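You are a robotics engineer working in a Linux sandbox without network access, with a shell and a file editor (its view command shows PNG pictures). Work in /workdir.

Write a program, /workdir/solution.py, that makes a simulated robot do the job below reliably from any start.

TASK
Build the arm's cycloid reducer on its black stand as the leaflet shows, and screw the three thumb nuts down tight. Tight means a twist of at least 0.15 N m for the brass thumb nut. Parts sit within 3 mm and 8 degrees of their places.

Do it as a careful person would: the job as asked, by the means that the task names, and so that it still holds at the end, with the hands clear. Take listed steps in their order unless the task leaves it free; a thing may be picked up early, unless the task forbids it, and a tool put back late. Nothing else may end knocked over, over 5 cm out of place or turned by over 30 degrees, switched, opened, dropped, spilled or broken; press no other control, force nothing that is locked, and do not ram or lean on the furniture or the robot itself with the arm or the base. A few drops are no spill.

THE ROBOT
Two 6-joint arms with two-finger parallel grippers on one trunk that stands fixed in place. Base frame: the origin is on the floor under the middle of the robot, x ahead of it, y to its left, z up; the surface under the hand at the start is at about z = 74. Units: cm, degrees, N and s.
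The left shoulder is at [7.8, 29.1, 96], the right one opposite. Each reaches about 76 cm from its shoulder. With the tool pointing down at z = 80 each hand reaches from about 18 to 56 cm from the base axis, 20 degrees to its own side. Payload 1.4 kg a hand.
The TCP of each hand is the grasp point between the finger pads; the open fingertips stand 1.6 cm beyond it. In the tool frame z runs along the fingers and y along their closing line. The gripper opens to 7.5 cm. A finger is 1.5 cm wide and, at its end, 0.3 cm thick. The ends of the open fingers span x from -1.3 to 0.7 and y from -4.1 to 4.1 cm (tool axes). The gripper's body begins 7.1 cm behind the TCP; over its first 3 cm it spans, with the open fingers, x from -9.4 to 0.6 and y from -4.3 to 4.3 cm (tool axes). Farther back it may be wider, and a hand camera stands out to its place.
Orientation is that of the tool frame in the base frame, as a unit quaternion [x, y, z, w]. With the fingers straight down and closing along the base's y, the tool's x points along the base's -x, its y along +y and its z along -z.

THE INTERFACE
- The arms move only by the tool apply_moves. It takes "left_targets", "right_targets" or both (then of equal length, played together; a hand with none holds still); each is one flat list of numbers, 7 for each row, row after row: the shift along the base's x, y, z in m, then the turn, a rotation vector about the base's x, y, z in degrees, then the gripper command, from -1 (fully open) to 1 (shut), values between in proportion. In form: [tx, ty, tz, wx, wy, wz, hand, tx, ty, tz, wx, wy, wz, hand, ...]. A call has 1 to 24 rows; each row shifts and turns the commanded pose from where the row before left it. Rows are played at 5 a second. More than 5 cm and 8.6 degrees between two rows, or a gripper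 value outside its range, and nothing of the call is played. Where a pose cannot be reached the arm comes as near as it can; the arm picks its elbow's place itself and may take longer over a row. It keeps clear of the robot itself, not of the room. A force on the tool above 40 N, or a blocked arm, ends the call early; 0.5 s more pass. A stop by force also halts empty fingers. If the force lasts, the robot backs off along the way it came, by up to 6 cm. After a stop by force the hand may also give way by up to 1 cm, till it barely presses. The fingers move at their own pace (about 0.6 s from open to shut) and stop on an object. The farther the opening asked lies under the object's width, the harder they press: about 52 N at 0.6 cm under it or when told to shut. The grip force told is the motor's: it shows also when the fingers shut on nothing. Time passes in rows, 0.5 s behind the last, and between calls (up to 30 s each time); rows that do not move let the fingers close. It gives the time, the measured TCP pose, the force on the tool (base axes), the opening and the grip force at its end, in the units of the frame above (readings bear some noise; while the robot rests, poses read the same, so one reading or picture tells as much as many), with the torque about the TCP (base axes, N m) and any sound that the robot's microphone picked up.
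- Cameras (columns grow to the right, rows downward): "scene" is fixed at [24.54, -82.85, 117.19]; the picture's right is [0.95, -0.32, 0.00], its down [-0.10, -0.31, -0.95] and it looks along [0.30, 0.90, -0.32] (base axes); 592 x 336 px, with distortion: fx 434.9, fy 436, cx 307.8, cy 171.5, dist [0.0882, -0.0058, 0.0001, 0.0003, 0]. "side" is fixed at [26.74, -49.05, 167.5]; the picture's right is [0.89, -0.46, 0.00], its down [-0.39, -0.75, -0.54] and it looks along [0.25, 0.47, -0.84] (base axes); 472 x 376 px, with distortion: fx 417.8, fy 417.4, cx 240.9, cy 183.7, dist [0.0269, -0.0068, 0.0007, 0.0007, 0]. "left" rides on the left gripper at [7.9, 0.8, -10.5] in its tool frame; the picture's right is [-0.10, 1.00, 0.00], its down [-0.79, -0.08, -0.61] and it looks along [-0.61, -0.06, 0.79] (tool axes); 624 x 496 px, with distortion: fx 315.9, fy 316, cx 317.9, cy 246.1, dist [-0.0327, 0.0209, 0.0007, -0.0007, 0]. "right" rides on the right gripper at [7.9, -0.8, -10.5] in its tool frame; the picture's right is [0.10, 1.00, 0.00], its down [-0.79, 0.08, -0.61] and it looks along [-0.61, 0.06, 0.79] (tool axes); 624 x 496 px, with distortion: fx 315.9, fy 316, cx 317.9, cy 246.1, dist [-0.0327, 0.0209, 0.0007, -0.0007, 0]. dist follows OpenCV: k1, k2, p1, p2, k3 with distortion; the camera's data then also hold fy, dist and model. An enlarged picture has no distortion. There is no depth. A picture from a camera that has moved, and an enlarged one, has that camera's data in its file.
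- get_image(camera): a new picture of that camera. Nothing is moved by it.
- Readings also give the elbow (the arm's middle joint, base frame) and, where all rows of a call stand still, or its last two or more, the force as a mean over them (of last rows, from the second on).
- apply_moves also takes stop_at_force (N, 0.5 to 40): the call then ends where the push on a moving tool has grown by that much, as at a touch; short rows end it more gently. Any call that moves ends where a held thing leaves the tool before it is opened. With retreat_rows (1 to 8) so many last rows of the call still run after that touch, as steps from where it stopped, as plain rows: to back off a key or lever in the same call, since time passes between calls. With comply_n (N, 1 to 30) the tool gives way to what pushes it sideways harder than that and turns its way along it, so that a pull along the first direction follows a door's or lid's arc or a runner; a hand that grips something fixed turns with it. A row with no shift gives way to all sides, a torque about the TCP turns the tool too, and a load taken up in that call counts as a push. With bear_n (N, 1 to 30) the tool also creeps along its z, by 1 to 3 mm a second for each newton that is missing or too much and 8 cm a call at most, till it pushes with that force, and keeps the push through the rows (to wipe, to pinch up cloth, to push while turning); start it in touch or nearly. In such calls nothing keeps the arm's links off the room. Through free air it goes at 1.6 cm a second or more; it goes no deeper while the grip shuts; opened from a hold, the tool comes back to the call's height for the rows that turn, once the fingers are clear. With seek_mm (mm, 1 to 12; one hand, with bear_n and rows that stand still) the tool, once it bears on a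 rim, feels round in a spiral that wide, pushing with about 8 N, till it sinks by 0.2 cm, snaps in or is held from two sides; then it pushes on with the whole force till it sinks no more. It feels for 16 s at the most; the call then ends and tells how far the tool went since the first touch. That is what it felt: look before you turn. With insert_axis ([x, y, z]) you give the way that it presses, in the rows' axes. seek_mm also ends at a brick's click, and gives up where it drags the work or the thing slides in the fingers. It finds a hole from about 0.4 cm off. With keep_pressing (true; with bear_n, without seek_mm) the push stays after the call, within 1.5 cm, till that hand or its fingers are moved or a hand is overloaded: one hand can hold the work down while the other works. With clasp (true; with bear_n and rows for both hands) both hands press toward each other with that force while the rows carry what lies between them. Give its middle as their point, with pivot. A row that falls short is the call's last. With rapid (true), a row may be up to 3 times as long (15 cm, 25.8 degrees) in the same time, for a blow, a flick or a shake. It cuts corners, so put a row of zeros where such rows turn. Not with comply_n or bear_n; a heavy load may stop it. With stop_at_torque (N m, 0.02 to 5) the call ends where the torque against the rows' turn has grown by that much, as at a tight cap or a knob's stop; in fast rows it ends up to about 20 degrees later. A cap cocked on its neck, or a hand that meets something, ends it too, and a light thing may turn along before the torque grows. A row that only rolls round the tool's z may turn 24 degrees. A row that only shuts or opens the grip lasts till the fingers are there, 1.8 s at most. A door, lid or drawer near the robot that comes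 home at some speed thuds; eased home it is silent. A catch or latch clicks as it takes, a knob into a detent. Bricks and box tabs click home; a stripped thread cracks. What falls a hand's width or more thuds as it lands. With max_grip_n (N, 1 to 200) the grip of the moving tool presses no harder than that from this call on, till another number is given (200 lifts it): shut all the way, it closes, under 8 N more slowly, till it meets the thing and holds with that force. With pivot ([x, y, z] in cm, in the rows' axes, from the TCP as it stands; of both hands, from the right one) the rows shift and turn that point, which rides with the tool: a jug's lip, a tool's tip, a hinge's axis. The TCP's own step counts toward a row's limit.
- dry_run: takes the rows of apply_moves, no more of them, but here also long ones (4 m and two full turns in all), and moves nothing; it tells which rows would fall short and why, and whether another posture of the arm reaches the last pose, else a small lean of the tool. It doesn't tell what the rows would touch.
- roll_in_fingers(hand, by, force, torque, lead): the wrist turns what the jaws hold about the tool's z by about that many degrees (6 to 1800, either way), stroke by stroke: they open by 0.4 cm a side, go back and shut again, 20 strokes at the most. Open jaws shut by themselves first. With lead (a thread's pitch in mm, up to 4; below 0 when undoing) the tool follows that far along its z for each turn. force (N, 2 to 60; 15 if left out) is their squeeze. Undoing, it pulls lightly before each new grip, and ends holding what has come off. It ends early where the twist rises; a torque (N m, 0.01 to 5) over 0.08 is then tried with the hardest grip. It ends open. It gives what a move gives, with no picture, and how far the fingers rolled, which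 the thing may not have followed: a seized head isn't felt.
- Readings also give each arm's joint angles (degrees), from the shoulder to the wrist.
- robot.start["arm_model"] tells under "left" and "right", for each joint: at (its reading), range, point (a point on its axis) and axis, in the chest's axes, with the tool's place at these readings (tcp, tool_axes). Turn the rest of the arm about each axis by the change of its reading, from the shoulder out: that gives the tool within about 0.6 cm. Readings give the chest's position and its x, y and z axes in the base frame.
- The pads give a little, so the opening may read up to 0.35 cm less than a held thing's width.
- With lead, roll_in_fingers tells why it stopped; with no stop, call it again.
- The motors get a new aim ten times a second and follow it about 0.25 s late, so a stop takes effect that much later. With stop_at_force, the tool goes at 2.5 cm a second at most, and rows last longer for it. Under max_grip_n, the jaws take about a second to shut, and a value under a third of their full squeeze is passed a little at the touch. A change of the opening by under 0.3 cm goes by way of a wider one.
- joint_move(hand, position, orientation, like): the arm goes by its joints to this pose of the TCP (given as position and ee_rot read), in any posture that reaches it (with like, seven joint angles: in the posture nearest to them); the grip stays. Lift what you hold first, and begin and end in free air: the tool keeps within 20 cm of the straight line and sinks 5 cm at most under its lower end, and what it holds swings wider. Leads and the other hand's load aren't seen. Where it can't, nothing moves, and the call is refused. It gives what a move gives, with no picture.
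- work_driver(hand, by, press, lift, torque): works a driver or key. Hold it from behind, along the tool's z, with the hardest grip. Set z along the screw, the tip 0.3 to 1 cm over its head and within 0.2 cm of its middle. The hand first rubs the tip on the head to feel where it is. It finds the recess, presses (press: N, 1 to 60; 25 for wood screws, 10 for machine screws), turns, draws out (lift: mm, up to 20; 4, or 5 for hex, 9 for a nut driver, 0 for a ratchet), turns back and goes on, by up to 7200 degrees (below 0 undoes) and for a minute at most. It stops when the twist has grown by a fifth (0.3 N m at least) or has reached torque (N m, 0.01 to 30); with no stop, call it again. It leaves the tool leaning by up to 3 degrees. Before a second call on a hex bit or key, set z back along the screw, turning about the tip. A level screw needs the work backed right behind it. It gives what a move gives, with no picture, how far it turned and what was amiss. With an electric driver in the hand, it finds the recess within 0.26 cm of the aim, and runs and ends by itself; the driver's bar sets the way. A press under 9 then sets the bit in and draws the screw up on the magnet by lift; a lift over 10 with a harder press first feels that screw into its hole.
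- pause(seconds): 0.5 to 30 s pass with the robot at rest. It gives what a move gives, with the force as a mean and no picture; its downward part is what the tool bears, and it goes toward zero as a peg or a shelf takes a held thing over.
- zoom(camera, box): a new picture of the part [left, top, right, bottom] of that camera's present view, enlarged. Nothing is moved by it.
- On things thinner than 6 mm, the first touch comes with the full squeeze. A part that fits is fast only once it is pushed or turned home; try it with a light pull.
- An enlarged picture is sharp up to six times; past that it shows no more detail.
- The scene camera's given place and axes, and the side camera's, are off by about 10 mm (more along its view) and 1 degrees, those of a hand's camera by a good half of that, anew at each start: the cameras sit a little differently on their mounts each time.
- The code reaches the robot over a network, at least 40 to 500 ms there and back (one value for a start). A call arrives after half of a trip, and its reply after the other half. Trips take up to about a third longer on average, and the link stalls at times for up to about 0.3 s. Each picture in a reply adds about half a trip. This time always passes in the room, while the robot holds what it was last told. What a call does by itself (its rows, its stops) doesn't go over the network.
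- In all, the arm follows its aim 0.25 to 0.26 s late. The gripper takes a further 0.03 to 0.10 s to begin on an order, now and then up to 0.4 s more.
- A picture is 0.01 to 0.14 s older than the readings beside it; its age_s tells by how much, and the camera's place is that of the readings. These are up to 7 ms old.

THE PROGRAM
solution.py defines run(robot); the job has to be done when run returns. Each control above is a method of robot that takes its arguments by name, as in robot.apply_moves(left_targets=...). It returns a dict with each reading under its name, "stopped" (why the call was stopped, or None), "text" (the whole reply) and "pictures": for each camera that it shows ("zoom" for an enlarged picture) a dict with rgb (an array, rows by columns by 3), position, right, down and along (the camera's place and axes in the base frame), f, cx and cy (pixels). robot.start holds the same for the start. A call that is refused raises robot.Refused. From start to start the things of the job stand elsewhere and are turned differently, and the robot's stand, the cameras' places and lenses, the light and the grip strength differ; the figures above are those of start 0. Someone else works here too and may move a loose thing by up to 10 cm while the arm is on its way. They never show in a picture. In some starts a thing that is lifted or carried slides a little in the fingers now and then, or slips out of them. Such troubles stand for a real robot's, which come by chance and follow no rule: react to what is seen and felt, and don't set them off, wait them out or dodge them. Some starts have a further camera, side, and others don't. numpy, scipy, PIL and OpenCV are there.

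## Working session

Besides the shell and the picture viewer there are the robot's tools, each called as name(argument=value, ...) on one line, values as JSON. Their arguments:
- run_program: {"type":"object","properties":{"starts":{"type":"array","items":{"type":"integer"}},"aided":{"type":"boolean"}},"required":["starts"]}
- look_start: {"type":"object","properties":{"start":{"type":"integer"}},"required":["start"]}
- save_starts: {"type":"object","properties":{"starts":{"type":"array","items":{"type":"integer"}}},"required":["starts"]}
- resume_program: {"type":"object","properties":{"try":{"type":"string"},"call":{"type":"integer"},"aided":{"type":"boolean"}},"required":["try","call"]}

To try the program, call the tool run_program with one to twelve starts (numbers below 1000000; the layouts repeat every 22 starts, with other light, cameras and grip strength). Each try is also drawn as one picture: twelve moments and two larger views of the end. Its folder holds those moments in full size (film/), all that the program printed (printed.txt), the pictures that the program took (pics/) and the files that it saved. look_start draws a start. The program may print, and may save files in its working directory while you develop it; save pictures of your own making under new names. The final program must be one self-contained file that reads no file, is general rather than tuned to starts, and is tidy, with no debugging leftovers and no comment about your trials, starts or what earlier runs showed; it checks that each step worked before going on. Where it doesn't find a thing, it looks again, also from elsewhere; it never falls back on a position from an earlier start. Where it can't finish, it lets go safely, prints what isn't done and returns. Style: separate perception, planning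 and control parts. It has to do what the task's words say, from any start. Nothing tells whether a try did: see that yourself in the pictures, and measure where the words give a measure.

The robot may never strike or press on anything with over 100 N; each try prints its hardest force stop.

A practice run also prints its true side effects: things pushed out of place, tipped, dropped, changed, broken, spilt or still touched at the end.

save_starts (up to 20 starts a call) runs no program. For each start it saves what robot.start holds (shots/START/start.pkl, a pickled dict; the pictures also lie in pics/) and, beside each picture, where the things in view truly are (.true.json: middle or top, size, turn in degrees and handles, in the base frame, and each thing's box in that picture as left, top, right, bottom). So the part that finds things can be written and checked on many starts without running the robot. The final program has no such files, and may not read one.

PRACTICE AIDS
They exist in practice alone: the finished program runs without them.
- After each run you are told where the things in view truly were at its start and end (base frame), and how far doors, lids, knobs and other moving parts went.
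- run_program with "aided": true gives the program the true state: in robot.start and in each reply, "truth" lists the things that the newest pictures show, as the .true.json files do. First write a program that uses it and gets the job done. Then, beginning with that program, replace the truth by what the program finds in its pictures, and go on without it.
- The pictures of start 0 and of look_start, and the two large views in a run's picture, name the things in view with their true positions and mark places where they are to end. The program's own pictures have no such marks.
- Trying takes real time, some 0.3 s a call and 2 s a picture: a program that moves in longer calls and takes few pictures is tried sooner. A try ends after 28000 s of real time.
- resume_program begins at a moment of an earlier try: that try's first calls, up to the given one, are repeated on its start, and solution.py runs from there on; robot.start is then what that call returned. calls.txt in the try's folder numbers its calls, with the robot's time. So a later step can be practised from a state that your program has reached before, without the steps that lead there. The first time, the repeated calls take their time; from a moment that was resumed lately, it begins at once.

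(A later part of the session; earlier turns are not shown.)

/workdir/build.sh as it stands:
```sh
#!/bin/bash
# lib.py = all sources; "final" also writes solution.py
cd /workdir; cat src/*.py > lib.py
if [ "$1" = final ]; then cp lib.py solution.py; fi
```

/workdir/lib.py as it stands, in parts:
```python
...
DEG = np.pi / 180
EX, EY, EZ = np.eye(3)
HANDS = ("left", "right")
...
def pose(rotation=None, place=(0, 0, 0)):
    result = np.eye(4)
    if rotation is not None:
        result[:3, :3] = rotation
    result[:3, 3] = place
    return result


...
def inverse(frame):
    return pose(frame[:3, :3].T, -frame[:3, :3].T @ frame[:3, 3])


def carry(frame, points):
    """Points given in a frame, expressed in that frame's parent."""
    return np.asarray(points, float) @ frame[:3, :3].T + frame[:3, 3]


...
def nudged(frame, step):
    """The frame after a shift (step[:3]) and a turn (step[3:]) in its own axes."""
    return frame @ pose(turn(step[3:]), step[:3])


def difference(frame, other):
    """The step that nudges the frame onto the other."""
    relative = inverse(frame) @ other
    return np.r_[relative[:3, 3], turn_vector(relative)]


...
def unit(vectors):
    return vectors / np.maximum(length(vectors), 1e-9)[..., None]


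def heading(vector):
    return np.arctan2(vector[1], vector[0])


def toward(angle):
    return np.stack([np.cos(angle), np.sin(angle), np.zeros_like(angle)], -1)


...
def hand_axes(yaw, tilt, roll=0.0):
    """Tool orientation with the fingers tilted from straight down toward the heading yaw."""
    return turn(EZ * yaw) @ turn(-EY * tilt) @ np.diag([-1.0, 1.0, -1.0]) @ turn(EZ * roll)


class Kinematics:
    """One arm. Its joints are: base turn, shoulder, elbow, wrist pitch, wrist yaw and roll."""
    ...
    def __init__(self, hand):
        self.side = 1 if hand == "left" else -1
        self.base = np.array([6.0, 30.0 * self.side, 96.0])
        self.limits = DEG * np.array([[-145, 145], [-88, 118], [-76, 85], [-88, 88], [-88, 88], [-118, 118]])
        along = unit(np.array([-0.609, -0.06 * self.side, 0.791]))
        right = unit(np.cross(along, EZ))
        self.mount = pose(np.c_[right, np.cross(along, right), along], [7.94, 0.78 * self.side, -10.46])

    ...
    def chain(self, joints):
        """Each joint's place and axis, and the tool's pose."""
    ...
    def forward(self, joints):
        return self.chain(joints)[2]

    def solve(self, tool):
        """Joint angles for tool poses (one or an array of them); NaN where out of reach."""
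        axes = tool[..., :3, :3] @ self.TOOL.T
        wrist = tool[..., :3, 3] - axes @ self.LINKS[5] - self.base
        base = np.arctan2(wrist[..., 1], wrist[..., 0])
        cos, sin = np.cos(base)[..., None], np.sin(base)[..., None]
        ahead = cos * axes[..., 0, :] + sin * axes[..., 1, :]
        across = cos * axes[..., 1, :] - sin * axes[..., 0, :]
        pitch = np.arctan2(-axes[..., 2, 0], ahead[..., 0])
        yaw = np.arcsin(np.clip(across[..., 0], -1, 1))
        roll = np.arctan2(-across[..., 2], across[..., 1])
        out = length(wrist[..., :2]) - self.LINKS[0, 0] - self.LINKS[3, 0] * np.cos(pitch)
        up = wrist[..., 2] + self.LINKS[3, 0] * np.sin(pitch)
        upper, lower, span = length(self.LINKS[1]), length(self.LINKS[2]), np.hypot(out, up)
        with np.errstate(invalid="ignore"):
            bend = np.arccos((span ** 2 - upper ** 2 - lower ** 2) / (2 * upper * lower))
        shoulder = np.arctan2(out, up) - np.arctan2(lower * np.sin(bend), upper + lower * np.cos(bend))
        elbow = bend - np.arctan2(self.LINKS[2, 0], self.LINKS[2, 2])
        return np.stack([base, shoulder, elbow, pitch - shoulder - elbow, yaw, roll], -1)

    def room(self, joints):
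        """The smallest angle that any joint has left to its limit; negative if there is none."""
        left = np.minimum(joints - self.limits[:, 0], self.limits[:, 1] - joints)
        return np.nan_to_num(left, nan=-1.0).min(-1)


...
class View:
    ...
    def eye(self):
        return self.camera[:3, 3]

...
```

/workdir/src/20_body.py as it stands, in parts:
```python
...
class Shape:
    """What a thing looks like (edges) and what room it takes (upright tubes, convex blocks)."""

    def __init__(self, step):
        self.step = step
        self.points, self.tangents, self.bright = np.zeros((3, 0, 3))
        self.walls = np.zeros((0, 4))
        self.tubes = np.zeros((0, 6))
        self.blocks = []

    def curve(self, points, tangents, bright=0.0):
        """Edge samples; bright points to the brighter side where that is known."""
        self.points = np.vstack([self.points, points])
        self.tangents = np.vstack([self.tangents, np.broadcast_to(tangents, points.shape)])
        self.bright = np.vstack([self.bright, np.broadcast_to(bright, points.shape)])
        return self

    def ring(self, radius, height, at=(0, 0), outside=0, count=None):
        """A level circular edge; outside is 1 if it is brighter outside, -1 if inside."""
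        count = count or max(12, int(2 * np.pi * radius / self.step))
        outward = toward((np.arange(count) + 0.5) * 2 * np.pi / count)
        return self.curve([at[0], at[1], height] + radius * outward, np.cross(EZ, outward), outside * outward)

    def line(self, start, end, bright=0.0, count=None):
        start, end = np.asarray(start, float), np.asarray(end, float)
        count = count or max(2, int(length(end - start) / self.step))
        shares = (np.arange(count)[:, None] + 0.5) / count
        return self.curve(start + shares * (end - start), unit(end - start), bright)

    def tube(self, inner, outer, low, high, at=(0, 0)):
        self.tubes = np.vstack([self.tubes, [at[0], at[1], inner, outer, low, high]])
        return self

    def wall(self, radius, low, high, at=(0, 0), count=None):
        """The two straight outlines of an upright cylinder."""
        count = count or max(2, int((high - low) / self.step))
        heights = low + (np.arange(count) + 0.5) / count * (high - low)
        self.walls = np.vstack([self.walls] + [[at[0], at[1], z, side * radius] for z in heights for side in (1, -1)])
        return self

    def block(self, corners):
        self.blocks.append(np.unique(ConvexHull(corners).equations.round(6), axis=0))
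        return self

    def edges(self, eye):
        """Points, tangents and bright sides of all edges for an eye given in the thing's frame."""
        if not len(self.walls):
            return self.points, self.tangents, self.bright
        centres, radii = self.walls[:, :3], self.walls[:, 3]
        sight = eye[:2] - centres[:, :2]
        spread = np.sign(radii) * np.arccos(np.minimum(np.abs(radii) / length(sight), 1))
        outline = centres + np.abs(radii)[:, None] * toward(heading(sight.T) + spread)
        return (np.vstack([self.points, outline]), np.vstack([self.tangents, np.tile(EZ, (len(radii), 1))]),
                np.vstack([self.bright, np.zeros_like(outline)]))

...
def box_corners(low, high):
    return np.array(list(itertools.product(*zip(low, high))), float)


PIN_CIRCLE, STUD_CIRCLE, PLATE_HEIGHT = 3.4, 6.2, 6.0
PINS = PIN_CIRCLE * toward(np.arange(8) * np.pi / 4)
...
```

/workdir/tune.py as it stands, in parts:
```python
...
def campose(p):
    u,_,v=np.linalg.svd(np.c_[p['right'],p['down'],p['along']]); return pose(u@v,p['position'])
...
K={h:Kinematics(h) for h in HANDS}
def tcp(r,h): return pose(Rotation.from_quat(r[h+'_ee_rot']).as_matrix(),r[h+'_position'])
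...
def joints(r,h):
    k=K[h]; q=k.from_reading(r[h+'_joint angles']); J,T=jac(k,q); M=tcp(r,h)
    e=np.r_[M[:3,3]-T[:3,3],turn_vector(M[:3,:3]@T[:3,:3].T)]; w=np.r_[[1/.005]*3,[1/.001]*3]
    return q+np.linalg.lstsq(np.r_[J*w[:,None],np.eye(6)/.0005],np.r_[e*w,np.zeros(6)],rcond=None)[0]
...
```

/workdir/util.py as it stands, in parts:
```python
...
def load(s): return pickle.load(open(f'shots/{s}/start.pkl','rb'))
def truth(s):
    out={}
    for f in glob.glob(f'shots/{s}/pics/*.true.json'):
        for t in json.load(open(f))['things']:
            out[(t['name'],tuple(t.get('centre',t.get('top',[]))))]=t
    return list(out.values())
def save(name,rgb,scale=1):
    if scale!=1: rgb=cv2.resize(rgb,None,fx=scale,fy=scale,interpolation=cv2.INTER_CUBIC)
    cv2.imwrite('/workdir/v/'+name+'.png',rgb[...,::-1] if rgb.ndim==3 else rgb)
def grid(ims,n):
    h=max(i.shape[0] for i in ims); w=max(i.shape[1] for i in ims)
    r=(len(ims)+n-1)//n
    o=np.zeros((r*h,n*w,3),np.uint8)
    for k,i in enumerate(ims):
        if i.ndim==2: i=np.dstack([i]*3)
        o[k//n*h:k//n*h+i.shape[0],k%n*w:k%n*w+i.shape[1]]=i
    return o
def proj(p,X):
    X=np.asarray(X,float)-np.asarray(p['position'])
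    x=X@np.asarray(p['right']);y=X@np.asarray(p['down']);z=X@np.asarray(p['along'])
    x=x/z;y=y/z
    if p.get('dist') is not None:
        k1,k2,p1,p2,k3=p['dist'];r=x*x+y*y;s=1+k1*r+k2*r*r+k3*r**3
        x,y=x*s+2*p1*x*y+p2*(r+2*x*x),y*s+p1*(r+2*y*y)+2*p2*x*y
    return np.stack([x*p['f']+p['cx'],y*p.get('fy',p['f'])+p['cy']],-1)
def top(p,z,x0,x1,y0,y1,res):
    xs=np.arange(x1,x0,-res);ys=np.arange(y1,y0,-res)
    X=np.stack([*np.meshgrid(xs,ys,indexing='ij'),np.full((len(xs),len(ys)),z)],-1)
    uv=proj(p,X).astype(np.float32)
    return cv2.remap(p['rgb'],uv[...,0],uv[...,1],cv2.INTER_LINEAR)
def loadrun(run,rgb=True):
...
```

View /workdir/v/z1.png

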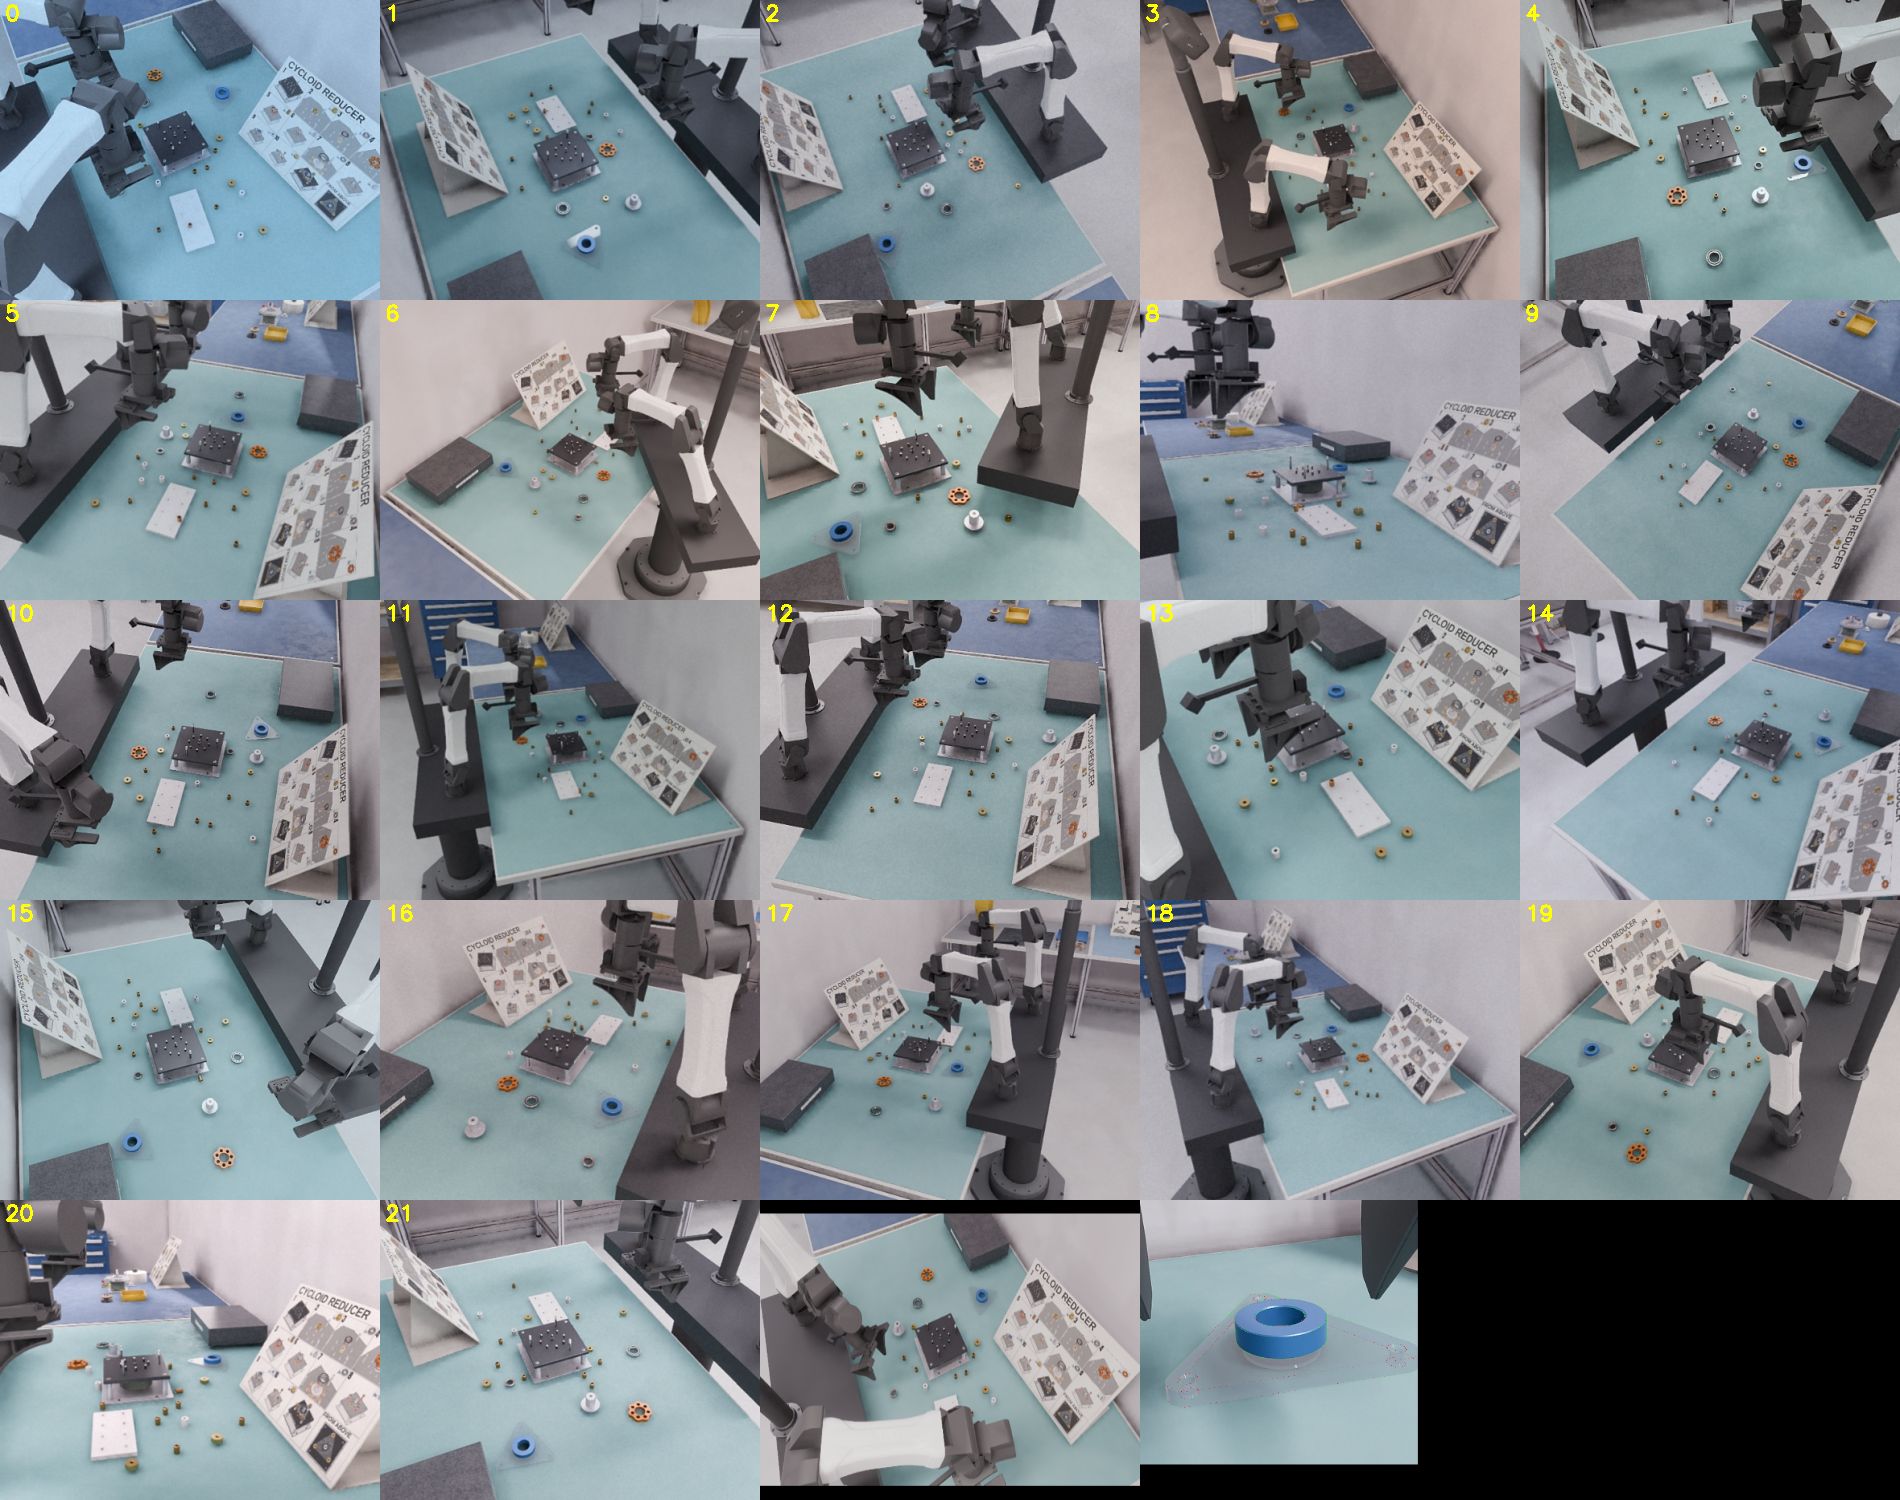

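```bash
cd /workdir; cat > t7.py <<'E'
from tune import *
ims=[]
B=box_corners([-8,-40,84],[14,40,89])
def wire(im,uv,c):
    for i in range(8):
        for b in (1,2,4):
            if not i&b: cv2.line(im,tuple(uv[i].round().astype(int).tolist()),tuple(uv[i|b].round().astype(int).tolist()),c,1)
for s in (7,11,14,17):
    p=load(s)['pictures']['side']; im=p['rgb'].copy(); wire(im,proj(p,B),(255,0,0)); ims.append(cv2.resize(im,(600,470)))
L=loadrun('007_start0')
for n,kw,r,dt in L:
    if n!='zoom': last=r; continue
    p=r['pictures']['zoom']; i=int(p['file'].split('/')[-1][:3])
    if i in (11,13):
        im=p['rgb'].copy(); T=tcp(last,'left')
        wire(im,proj(p,carry(T@K['left'].mount,box_corners([-1.2]*3,[1.2]*3))),(255,0,0)); wire(im,proj(p,carry(T,box_corners([-9.4,-4.3,-10.1],[.6,4.3,-7.1]))),(0,255,0)); wire(im,proj(p,carry(T,box_corners([-.63,-.8,1.5],[.65,.8,1.6]))),(0,255,0))
        wire(im,proj(p,carry(T,box_corners([-7.4,-3,-19.6],[-1.4,3,-13.6]))),(0,255,255)); ims.append(im)
save('z1',grid(ims,3))
for s in range(22):
    T=truth(s); d=[(min(np.hypot(t['centre'][0]-6,t['centre'][1]-y) for y in (30,-30)),t['name'].split()[-1]) for t in T]
    print(s,[(round(float(a),1),b) for a,b in sorted(d)[::-1] if a>66 or a<22],end='; ')
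k=K['left']
for z in (74.2,74.9,77):
  print()
  for tilt in (40,45,50,53,56,59,62):
    R=hand_axes(0,tilt*DEG); r=np.arange(50,80,.1); T=np.array([pose(R,np.array([6+x,30,z])-R@[.65,0,1.6]) for x in r]); print(tilt,r[k.room(k.solve(T))>3*DEG].max().round(1),(T[0]@k.mount)[2,3].round(1),end=' | ')
E
python3 t7.py
```

```text
0 [(67.2, 'cover')]; 1 [(70.5, 'roller')]; 2 [(18.3, 'cam')]; 3 []; 4 [(20.1, 'cover')]; 5 []; 6 [(72.1, 'cover')]; 7 [(20.9, 'disc'), (17.8, 'cam')]; 8 [(72.3, 'flange'), (68.6, 'cover'), (21.4, 'roller')]; 9 [(72.5, 'disc'), (70.1, 'spacer'), (66.1, 'roller')]; 10 [(67.2, 'cam'), (66.1, 'flange')]; 11 [(67.0, 'spacer')]; 12 [(72.2, 'flange'), (66.4, 'spacer'), (21.4, 'roller'), (20.1, 'disc')]; 13 []; 14 [(70.8, 'cover'), (66.2, 'flange')]; 15 []; 16 [(19.8, 'bearing'), (19.3, 'roller')]; 17 [(66.3, 'spacer')]; 18 [(67.0, 'disc')]; 19 [(71.8, 'cover')]; 20 []; 21 [(69.8, 'roller'), (66.1, 'bearing')]; 
40 66.1 78.8 | 45 68.1 77.6 | 50 69.9 76.4 | 53 70.9 75.6 | 56 71.9 74.9 | 59 72.7 74.2 | 62 73.5 73.4 | 
40 66.1 79.5 | 45 68.1 78.3 | 50 69.9 77.1 | 53 71.0 76.3 | 56 71.9 75.6 | 59 72.8 74.9 | 62 73.6 74.1 | 
40 66.0 81.6 | 45 68.0 80.4 | 50 69.9 79.2 | 53 71.0 78.4 | 56 72.0 77.7 | 59 72.9 77.0 | 62 73.8 76.2 | 
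```

View /workdir/v/z1.png

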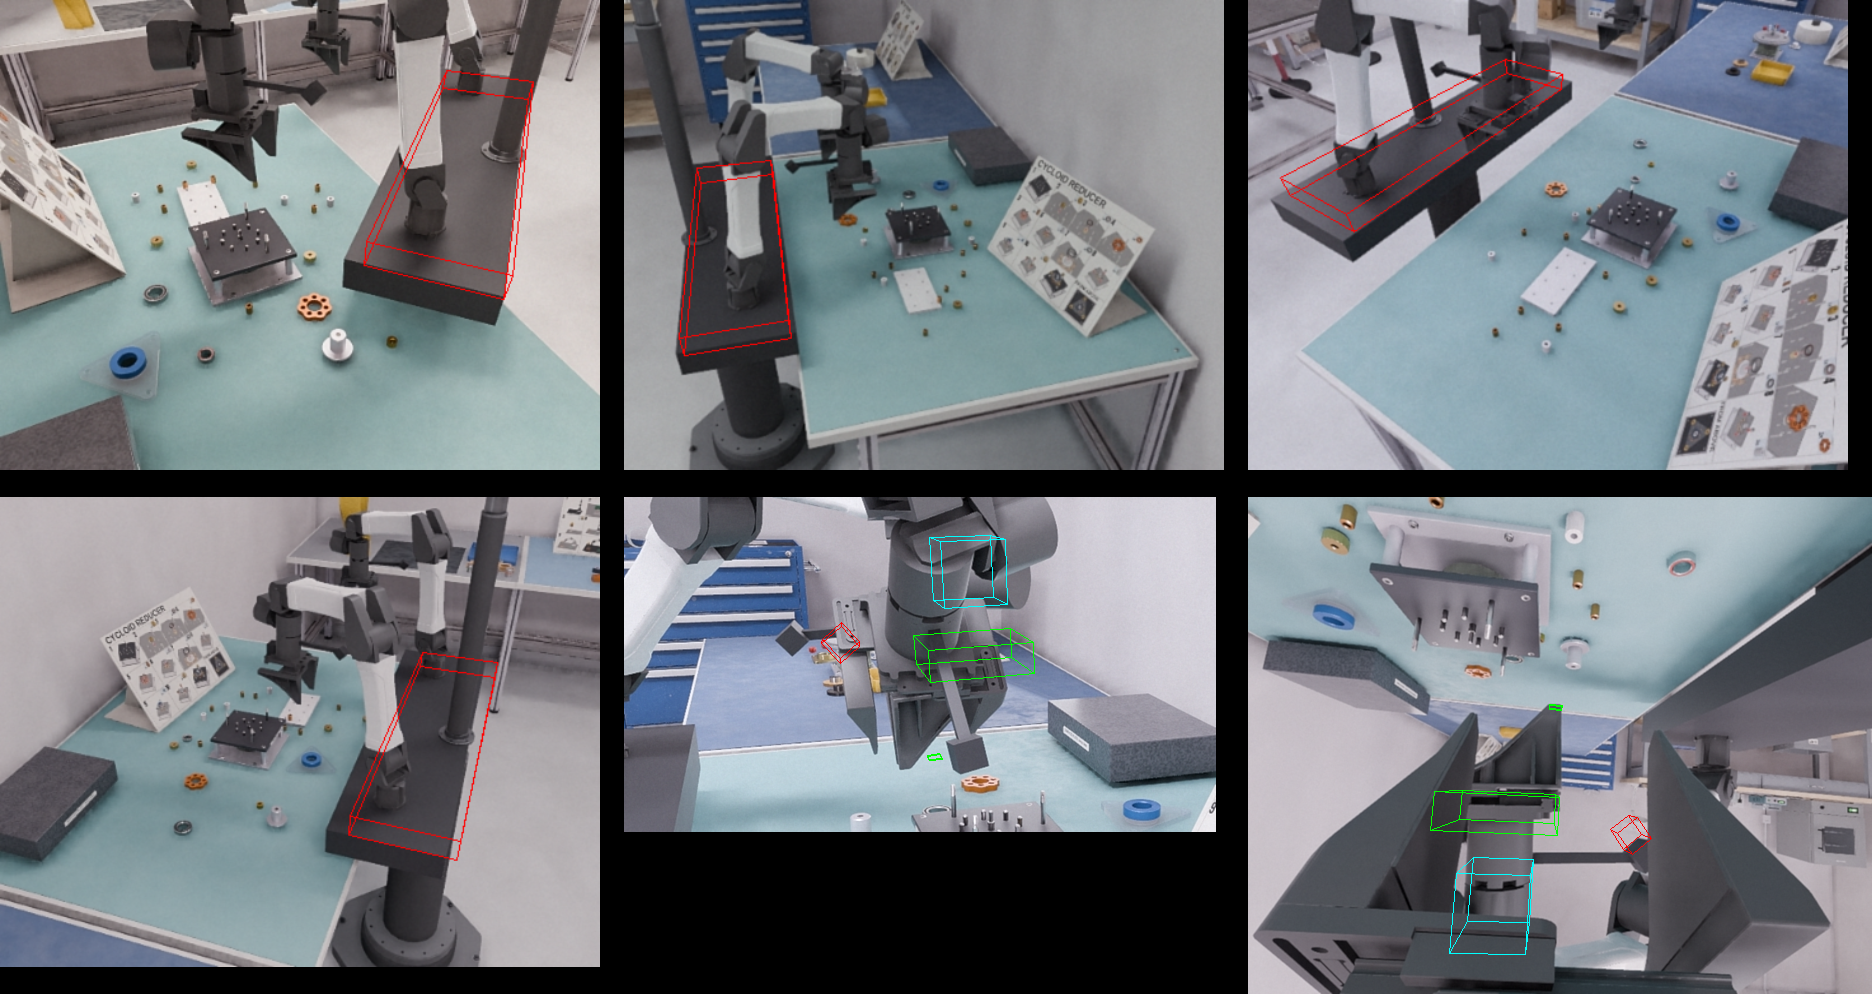

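```bash
cd /workdir; cat > t7.py <<'E'
from tune import *
O=[(7,(1,1,1),(345,261)),(7,(0,1,1),(503,301)),(7,(1,1,0),(347,287)),(14,(1,-1,1),(99,246)),(14,(0,-1,1),(22,199)),(14,(1,1,1),(324,83)),(14,(1,-1,0),(106,262)),(17,(1,1,1),(326,329)),(17,(1,1,0),(329,354)),(11,(1,-1,1),(173,341)),(11,(0,-1,1),(52,357)),(11,(1,-1,0),(174,361))]
P={s:load(s)['pictures']['side'] for s in (7,11,14,17)}
def res(m): return np.concatenate([proj(P[s],[m[a],m[2]*b,m[3+c]])*[600,470]/P[s]['rgb'].shape[1::-1]-uv for s,(a,b,c),uv in O])
r=least_squares(res,[-8,14,40,82,87]); print(r.x,r.fun.std())
for h in HANDS:
    d=np.array([difference(K[h].mount,inverse(K[h].forward(joints(load(s),h)))@campose(load(s)['pictures'][h])) for s in range(22)]); print(h,d.mean(0)*[1,1,1,57,57,57],d.std(0)*[1,1,1,57,57,57])
    print(np.array([[load(s)['pictures'][h][k] for k in ('f','cx','cy')]+list(load(s)['pictures'][h]['dist'][:2]) for s in range(22)]).std(0),{load(s)['pictures'][h]['rgb'].shape for s in range(22)})
    d=[]
    for run in ('006_start0','006_start22','006_start44','007_start0'):
        for n,kw,r,dt in loadrun(run,False):
            if n!='zoom': last=r
            elif kw['camera']==h: d.append(difference(K[h].mount,inverse(K[h].forward(joints(last,h)))@campose(r['pictures']['zoom'])))
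    d=np.array(d); print(h,d.mean(0)*[1,1,1,57,57,57],d.std(0)*[1,1,1,57,57,57]); print(nudged(K[h].mount,d.mean(0))[:3].round(4).tolist())
for n,kw,r,dt in loadrun('011_start22',False)[:12]:
    if n=='zoom': p=r['pictures']['zoom']; b=np.array(kw['box']); k=624/(b[2]-b[0]); print(b,p['f']/k,p['cx']/k+b[0],p['cy']/k+b[1])
for n,kw,r,dt in loadrun('011_start22',False):
    if r.get('stopped'): print(r['text'][:900])
print(np.array([[load(s)[h+'_position'] for h in HANDS] for s in range(22)]).reshape(22,6).min(0),np.array([[load(s)[h+'_position'] for h in HANDS] for s in range(22)]).reshape(22,6).max(0))
E
python3 t7.py
```

```text
[-8.02  16.485 43.199 80.339 86.109] 4.172536488373575
left [-0.001  0.01   0.07  -0.003  0.024 -0.031] [0.048 0.038 0.048 0.057 0.05  0.041]
[0. 0. 0. 0. 0.] {(496, 624, 3)}
left [-0.002 -0.004  0.04  -0.047  0.008 -0.041] [0.035 0.037 0.045 0.075 0.059 0.058]
[[-0.0974, -0.7867, -0.6096, 7.9191], [0.9952, -0.0768, -0.0599, 0.7759], [0.0003, -0.6126, 0.7904, -10.4262]]
right [ 0.033  0.045  0.015  0.015 -0.011  0.023] [0.072 0.055 0.141 0.053 0.046 0.042]
[0. 0. 0. 0. 0.] {(496, 624, 3)}
right [ 0.021  0.044  0.009 -0.    -0.038  0.013] [0.05  0.039 0.058 0.055 0.048 0.062]
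[[0.0975, -0.7871, -0.609, 7.902], [0.9952, 0.0773, 0.0593, -0.7548], [0.0004, -0.6119, 0.7909, -10.4796]]
[117. 115. 507. 425.] 312.0 317.5625 246.4375
[263.063 123.939 367.063 206.605] 313.31666666666666 317.7793983842927 245.88862772852627
[263.117 124.109 367.117 206.776] 313.6166666666667 317.83319465319505 245.92606987665064
[263.062 124.104 367.062 206.77 ] 313.6166666666667 317.7787201040031 245.92042672373177
[263.14  124.118 367.14  206.784] 313.6166666666667 317.8570051408175 245.93444227546112
time: 7.7
left_position: [42.51, 17.57, 80.81]
left_ee_rot: [0.412, 0.909, -0.003, -0.07]
left_force: [1.1, -0.4, -0.3]
left_ft_torque: [0.0, 0.02, 0.01]
left_finger_gap: 7.5
left_grip_force: 0.0
left_joint angles: [21.8, 49.9, 0.0, 74.7, 63.4, 90.1, -26.9]
left_elbow: [26.61, 21.81, 113.0]
right_position: [35.88, -38.25, 97.37]
right_ee_rot: [-0.002, 0.996, -0.004, 0.092]
right_force: [0.1, 0.3, -1.1]
right_ft_torque: [-0.01, 0.02, -0.02]
right_finger_gap: 7.5
right_grip_force: 0.0
right_joint angles: [-14.6, 7.9, 0.0, 96.6, 65.1, 87.8, -14.6]
right_elbow: [11.51, -31.4, 122.11]
left joints allow a turn about the tool's z of: [90.0, -150.0]
chest position: [0.01, 0.01, 95.99]
chest axes: [[1.0, 0.0, 0.0], [0.0, 1.0, 0.0], [0.0, 0.0, 1.0]]
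stops so far: 1, the hardest at 40 N
stopped in row 6 (left hand): the force on the tool passed its limit at 40 N (the readings are from after the sto
[ 25.69  -0.01  99.84  23.97 -48.76  88.49] [ 32.62  45.91 100.28  39.65  -3.42 102.33]
```

```bash
cd /workdir; cat > t7.py <<'E'
from tune import *
ims=[];T=[]
for s in range(22):
  for h in HANDS:
    im=load(s)['pictures'][h]['rgb']; ims.append(cv2.resize(im,(170,135),interpolation=cv2.INTER_AREA)[::-1,::-1])
    c=np.median(im[200:330,270:370].reshape(-1,3),0); T.append([*c,np.log(c[0]/c[1]),np.log(c[2]/c[1])])
print(np.percentile(T,[0,10,50,80,90,100],axis=0))
save('z1',grid(ims,11))
E
python3 t7.py
```

```text
[[ 73.     77.     80.     -0.242  -0.036]
 [110.3   126.8   126.8    -0.214  -0.009]
 [136.5   161.5   166.5    -0.152   0.035]
 [160.    179.4   183.8    -0.111   0.058]
 [164.    184.    191.1    -0.095   0.068]
 [186.    206.    209.      0.025   0.1  ]]
```

View /workdir/v/z1.png

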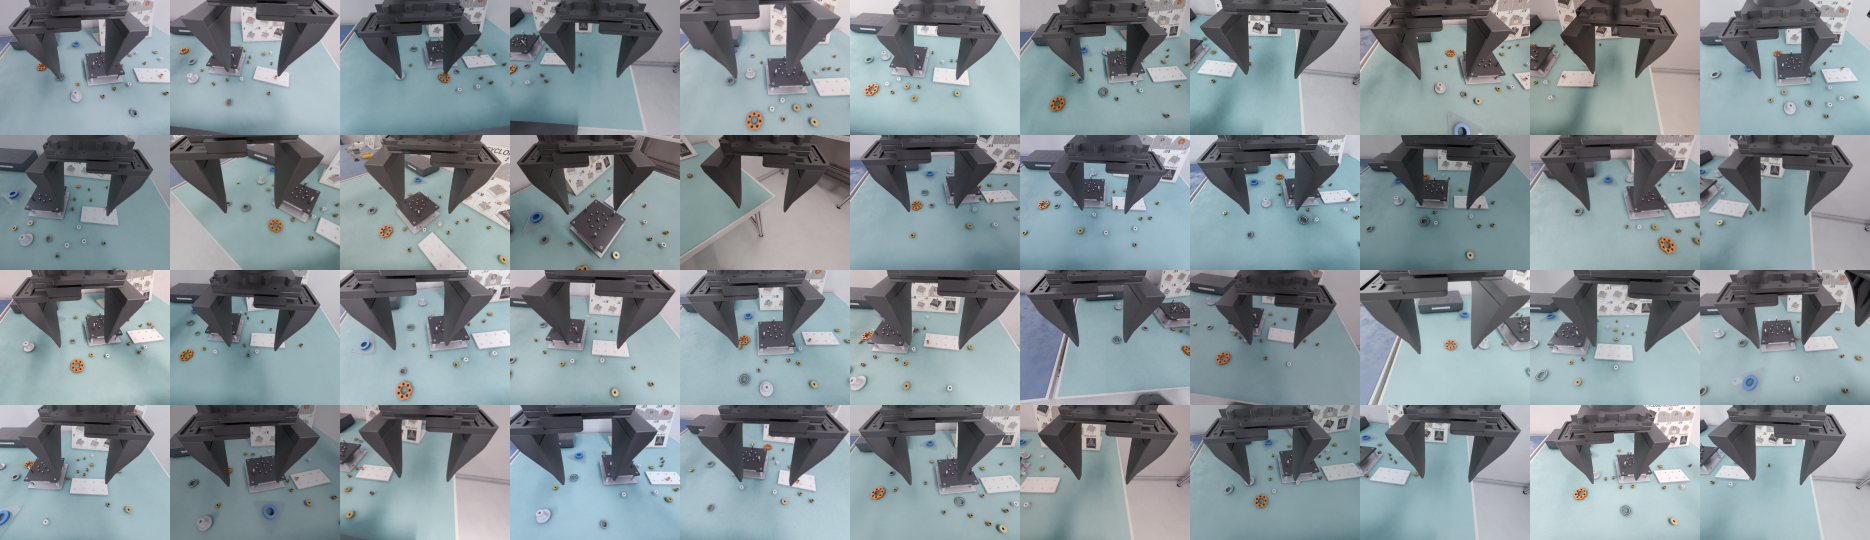

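```bash
cd /workdir; python3 - <<'E'
s=open('src/20_body.py').read()
s=s[:s.index("PIN_CIRCLE, STUD_CIRCLE")]
s=s.replace('''    def edges(self, eye):
''','''    def add(self, other, frame=np.eye(4), edges=True):
        """Takes in another shape that stands upright at the given pose."""
        def moved(rows):
            return np.c_[rows[:, :2] @ frame[:2, :2].T + frame[:2, 3], rows[:, 2:]]

        if edges:
            self.curve(carry(frame, other.points), other.tangents @ frame[:3, :3].T, other.bright @ frame[:3, :3].T)
            self.walls = np.vstack([self.walls, moved(other.walls) + [0, 0, frame[2, 3], 0]])
        self.tubes = np.vstack([self.tubes, moved(other.tubes) + [0, 0, 0, 0, frame[2, 3], frame[2, 3]]])
        self.blocks += [planes @ inverse(frame) for planes in other.blocks]
        return self

    def edges(self, eye):
''').replace("def __init__(self, step):","def __init__(self, step=0.1):")
open('src/20_body.py','w').write(s)
E
cat > src/25_things.py <<'E'
TABLE = 74.0
PLATE_HEIGHT = 6.0
TRAY_HEIGHT = 1.0
ECCENTRICITY = 0.2
PINS = 3.4 * toward(np.arange(8) * np.pi / 4)
STUDS = 6.2 * toward(np.arange(3) * 2 * np.pi / 3)
PIN_TOP, SHAFT_TOP, SPIGOT_TOP, STUD_TOP = 1.2, 0.98, 2.3, 4.0


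def stand_shape():
    """Origin: the middle of the plate's top. The x axis points at the stud that faces an edge."""
    shape = Shape(0.15)
    for at in PINS:
        shape.ring(0.3, 1.066, at, -1, 14).ring(0.183, 1.21, at, 0, 10).ring(0.3, 0, at, 1, 10)
        shape.wall(0.3, 0.1, 0.9, at, 3).tube(0, 0.3, 0, 1.066, at).tube(0, 0.183, 0, 1.21, at)
    for at in STUDS:
        shape.wall(0.3, 2.7, 3.7, at, 6).ring(0.2, 4.01, at, 0, 10).ring(0.3, 2.72, at, 0, 12)
        shape.tube(0, 0.3, 0, 3.89, at)
    shape.ring(0.255, 2.2, outside=-1, count=14).ring(0.155, SPIGOT_TOP, count=10)
    shape.tube(0, 0.255, 0, 2.2).tube(0, 0.155, 0, SPIGOT_TOP)
    for outward in toward(np.arange(4) * np.pi / 2):
        along = np.cross(EZ, outward)
        corner, middle = 6.6 * (outward + along), 7.786 * outward - 0.135 * EZ
        shape.ring(0.449, 0.016, corner, -1, 20).ring(0.197, 0.016, corner, 1, 12)
        shape.line(middle - 7 * along, middle + 7 * along, outward, 25)
    return shape.block(box_corners([-7.7, -7.7, -0.8], [7.7, 7.7, -0.1]))


def shaft_shape():
    """The motor's shaft; its flat faces -x."""
    arc = toward(np.linspace(-2.2, 2.2, 24))
    shape = Shape(0.03).curve(0.39 * arc + SHAFT_TOP * EZ, np.cross(EZ, arc), -arc)
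    shape.line([-0.27, -0.28, SHAFT_TOP], [-0.27, 0.28, SHAFT_TOP], EX, 24)
    return shape.tube(0, 0.255, 0, 2.25)


def sleeve(radius, bore, height, chamfer, countersink):
    shape = Shape(max(0.08, radius / 12))
    shape.tube(bore, radius, chamfer, height - max(chamfer, countersink))
    shape.tube(bore + countersink, radius - chamfer, 0, height).wall(radius, 0.15, height - 0.15, count=10)
    shape.ring(radius, height - chamfer).ring(radius - chamfer, height).ring(radius, chamfer)
    return shape.ring(bore + countersink, height).ring(bore, height - countersink)


def bearing_shape(radius, bore, height, seal):
    shape = sleeve(radius, bore, height, 0.082, 0.094)
    return shape.ring(seal[0], height + 0.006, outside=-1).ring(seal[1], height + 0.006, outside=1)


def cam_shapes():
    core = Shape(0.08).ring(0.85, 1).ring(0.85, 0).wall(0.85, 0.1, 0.9).tube(0, 0.85, 0, 0.9).tube(0.7, 0.85, 0, 1)
    hole, flat = (-ECCENTRICITY, 0), -ECCENTRICITY - 0.283
    marks = Shape(0.07).ring(0.48, 1, hole).ring(0.417, 0.937, hole)
    return core, marks.line([flat, -0.27, 0.96], [flat, 0.27, 0.96], count=14)


def disc_shape():
    angles = (np.arange(140) + 0.5) * 2 * np.pi / 140
    outward = unit(3.4 * toward(angles) + 8 * ECCENTRICITY * toward(8 * angles))
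    outline = 3.4 * toward(angles) + ECCENTRICITY * toward(8 * angles) - 0.63 * outward
    shape = Shape(0.14).curve(outline + EZ, np.cross(EZ, outward)).curve(outline, np.cross(EZ, outward))
    shape.ring(1.323, 0.95).ring(1.374, 1).tube(1.323, 2.56, 0, 0.93)
    for lobe in toward(np.arange(7) * 2 * np.pi / 7):
        shape.ring(0.437, 0.95, 2.004 * lobe).ring(0.489, 1, 2.004 * lobe).tube(0, 0.85, 0, 0.93, 2.11 * lobe)
    return shape


def flange_shapes():
    core = Shape(0.14).ring(2.4, 0.735).ring(2.4, 1.135).ring(1.252, 4.177).ring(1.129, 4.3)
    core.ring(0.394, 4.3, outside=1, count=40).wall(1.252, 2.6, 4.0)
    core.tube(0, 2.4, 0.735, 1.135).tube(0, 1.252, 1.1, 4.177).tube(0, 1.129, 1.1, 4.3)
    marks = Shape()
    for at in 2.0 * toward(np.arange(7) * 2 * np.pi / 7):
        marks.wall(0.2, 0.08, 0.65, at, 6).ring(0.2, 0.06, at).tube(0, 0.2, 0.06, 0.735, at)
    return core, marks


def cover_shapes():
    core = Shape(0.17).ring(2.6, 0.8).ring(2.6, 2.05).ring(1.37, 2.05).wall(2.6, 0.9, 2.0).tube(1.37, 2.6, 0.8, 2.05)
    marks, corners = Shape(0.2), []
    for stud, following in zip(STUDS, np.roll(STUDS, -1, 0)):
        arc, outward = toward(heading(stud) + np.linspace(-1, 1, 9) * np.pi / 3), 1.09 * unit(stud + following)
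        for level in (0 * EZ, 0.8 * EZ):
            marks.line(stud + outward + level, following + outward + level)
            marks.curve(stud + 1.09 * arc + level, np.cross(EZ, arc))
            corners.extend(stud + 1.09 * arc[::2] + level)
        marks.ring(0.47, 0.8, stud)
    return core, marks.block(corners)


def nut_shape():
    shape = Shape(0.09).ring(1.065, 1.28).ring(1.1, 0.335).wall(1.1, 0.43, 1.13).ring(0.69, 0)
    shape.ring(0.385, 1.28, count=30).ring(0.306, 1.2, count=30)
    return shape.tube(0.306, 1.1, 0.335, 1.2).tube(0.385, 1.065, 0.335, 1.28).tube(0.306, 0.69, 0, 0.335)


class Kind:
    """A sort of part. Its frame lies in the middle of its underside.

    shapes: the round core, and the marks that tell how it is turned. fold: the order of its symmetry,
    0 if it is round. grip: the width between the fingers and the height of their tips. face: the
    colour of its top, and the radii between which that colour lies.
    """

    def __init__(self, name, count, radius, height, shapes, fold, grip, face):
        self.name, self.count, self.radius, self.height, self.fold = name, count, radius, height, fold
        self.width, self.grip_height = grip
        self.colour, *self.face = face
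        core, marks = shapes if isinstance(shapes, tuple) else (shapes, None)
        self.core = core
        self.shape = Shape().add(core).add(marks or Shape())
        self.marks = marks and marks.add(core, edges=False)
        self.size = np.hypot(2 * radius, height)


CAM = Kind("eccentric cam", 1, 0.85, 1.0, cam_shapes(), 1, (1.7, 0.2), ("warm", 0.5, 0.85))
SMALL_BEARING = Kind("small red bearing", 1, 1.3, 1.0, bearing_shape(1.3, 0.867, 1.004, (1.027, 1.167)),
                     0, (2.6, 0.2), ("warm", 1.027, 1.167))
DISC = Kind("lobed disc", 1, 2.97, 1.0, disc_shape(), 7, (5.75, 0.2), ("warm", 1.33, 2.6))
ROLLER = Kind("bronze roller", 8, 0.6, 1.8, sleeve(0.6, 0.318, 1.805, 0.112, 0.07),
              0, (1.2, 0.65), ("warm", 0.33, 0.6))
FLANGE = Kind("output flange", 1, 2.4, 4.3, flange_shapes(), 7, (2.5, 2.2), ("white", 0.394, 1.2))
LARGE_BEARING = Kind("large black bearing", 1, 2.1, 1.1, bearing_shape(2.1, 1.271, 1.107, (1.576, 1.847)),
                     0, (4.2, 0.25), ("dark", 1.576, 1.847))
SPACER = Kind("white spacer", 3, 0.8, 1.9, sleeve(0.8, 0.327, 1.905, 0.054, 0.087),
              0, (1.6, 0.5), ("white", 0.33, 0.8))
COVER = Kind("cover", 1, 7.3, 2.1, cover_shapes(), 3, (5.2, 1.0), ("blue", 1.37, 2.6))
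NUT = Kind("brass thumb nut", 3, 1.1, 1.28, nut_shape(), 0, (2.2, 0.3), ("warm", 0.33, 1.065))
KINDS = (CAM, SMALL_BEARING, DISC, ROLLER, FLANGE, LARGE_BEARING, SPACER, COVER, NUT)

FINGERTIP = np.array([[0.65, 0, 1.6], [-0.63, 0, 1.6]])
FINGER_SECTIONS = np.array([[1.6, -0.63, 0.3], [-1.15, -3.0, 0.78], [-5.0, -7.2, 2.36]])  # z, back x, thickness
LENS = 315.9, np.array([317.9, 246.1]), np.array([624, 496])


def finger_shape(gap):
    """Both fingers in the tool's frame."""
    shape = Shape()
    corners = np.array([[0.65, 0.011, 1.6], [-0.627, 0, 1.59], [-2.632, 0.029, -0.8], [-4.234, 0.176, -2.4],
                        [0.596, 0.18, 1.502], [0.547, 0.27, 1.6], [0.538, 0.759, -1.147], [0.524, 2.356, -5.0]])
    sections = [box_corners([back, 0, z], [0.68, thickness, z]) for z, back, thickness in FINGER_SECTIONS]
    for side in (1, -1):
        def placed(points):
            return (points + EY * gap / 2) * [1, side, 1]

        front, back, waist, root, tip, *outer = placed(corners)
        shape.line(front, back, -side * EY, 12).line(back, waist, -side * EY, 20).line(waist, root, -side * EY, 12)
        shape.line(tip - 0.06 * EY, tip + 0.06 * EY, EZ, 6)
        shape.line(*outer[:2], side * EY, 24).line(*outer[1:], side * EY, 30)
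        shape.block(placed(np.vstack(sections[:2]))).block(placed(np.vstack(sections[1:])))
    return shape.block(box_corners([-9.4, -5.5, -12], [0.6, 5.5, -5]))


def hand_points(gap, mount):
    """Points on the hand's skin in the tool's frame, and the berth that each of them needs."""
    points = []
    for z in (1.6, 1.2, 0.7, 0.1, -0.5, -1.15, -2.0, -3.0, -4.0, -5.0):
        back, thickness = (np.interp(-z, -FINGER_SECTIONS[:, 0], FINGER_SECTIONS[:, k]) for k in (1, 2))
        across = np.linspace(back, 0.68, 3 if z > 1 else 5)
        section = [(x, thickness) for x in across] + [(back, 0), (0.68, 0)]
        points += [(x, side * (gap / 2 + y), z, 0.15 + 0.05 * (1.6 - z)) for x, y in section for side in (1, -1)]
    body = itertools.product((-9.4, -4.4, 0.6), np.linspace(-5, 5, 5), (-5.5, -10))
    wrist = [[-4.4, 0, z] + 3.5 * outward for z in (-14, -19) for outward in toward(np.arange(6) * np.pi / 3)]
    camera = carry(mount, list(itertools.product((-1.2, 1.2), (-1.2, 0, 1.2), (-2.7, -1.5, -0.3))))
    stalk = np.linspace(camera.mean(0), [0, 0, -12], 6)
    points += [(*point, 0.6) for point in (*body, *wrist, *camera, *stalk)]
    return np.array(points)[:, :3], np.array(points)[:, 3]


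E
python3 - <<'E'
s=open('/workdir/src/10_geom.py').read()
s=s.replace('''    def solve(self, tool):''','''    def jacobian(self, joints, point):
        """How a point that rides with the tool, and the tool's orientation, move with each joint."""
        places, axes, _ = self.chain(joints)
        return np.r_[np.cross(axes, point - places).T, axes.T]

    def load(self, joints):
        """Roughly the torque in N m that the arm's weight puts on each joint."""
        places, axes, tool = self.chain(joints)
        centres = np.array([places[1:3].mean(0), places[2:4].mean(0), places[4], carry(tool, [-4.4, 0, -10])])
        weights = np.array([0.137, 0.098, 0.078, 0.078])[:, None] * (np.arange(6) < np.c_[[2, 3, 4, 6]])
        levers = centres[:, None] - places
        return (weights * (levers[..., 0] * axes[:, 1] - levers[..., 1] * axes[:, 0])).sum(0)

    def solve(self, tool):''')
s=s.replace("[-88, 88], [-118, 118]","[-88, 88], [-119, 119]")
open('/workdir/src/10_geom.py','w').write(s.rstrip('\n')+'\n\n\n')
E
./build.sh; python3 -c "
import lib,pickle
from util import *
print(load(0)['arm_model']['left'])
for k in lib.KINDS: print(k.name,len(k.shape.points))
print(lib.hand_points(3,lib.Kinematics('left').mount)[0].shape)"
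```

```text
{'at': [25.41, 5.85, 0.0, 93.69, 80.22, 90.47, 25.19], 'range': [[-148.0, 173.0], [-88.0, 118.0], [0.0, 0.0], [2.0, 175.0], [-88.0, 88.0], [2.0, 178.0], [-118.0, 118.0]], 'point': [[6.0, 30.0, -4.09], [7.81, 29.14, 0.0], [7.81, 29.14, 0.0], [10.24, 27.98, 26.26], [32.96, 17.19, 28.12], [36.55, 15.48, 20.74], [33.01, 17.2, 17.19]], 'axis': [[0.0, 0.0, -1.0], [0.4292, 0.9032, 0.0], [0.0, 0.0, 0.0], [0.4292, 0.9032, 0.0], [0.4292, 0.9032, 0.0], [0.9032, -0.4292, 0.0042], [-0.0074, -0.0057, 1.0]], 'slides': [False, False, False, False, False, False, False], 'tcp': [28.71, 17.29, 4.06], 'tool_axes': [[-1.0, 0.0039, -0.0073], [0.0038, 1.0, 0.0057], [0.0074, 0.0057, -1.0]]}
eccentric cam 226
small red bearing 451
lobed disc 680
bronze roller 186
output flange 444
large black bearing 438
white spacer 239
cover 656
brass thumb nut 258
(198, 3)
```

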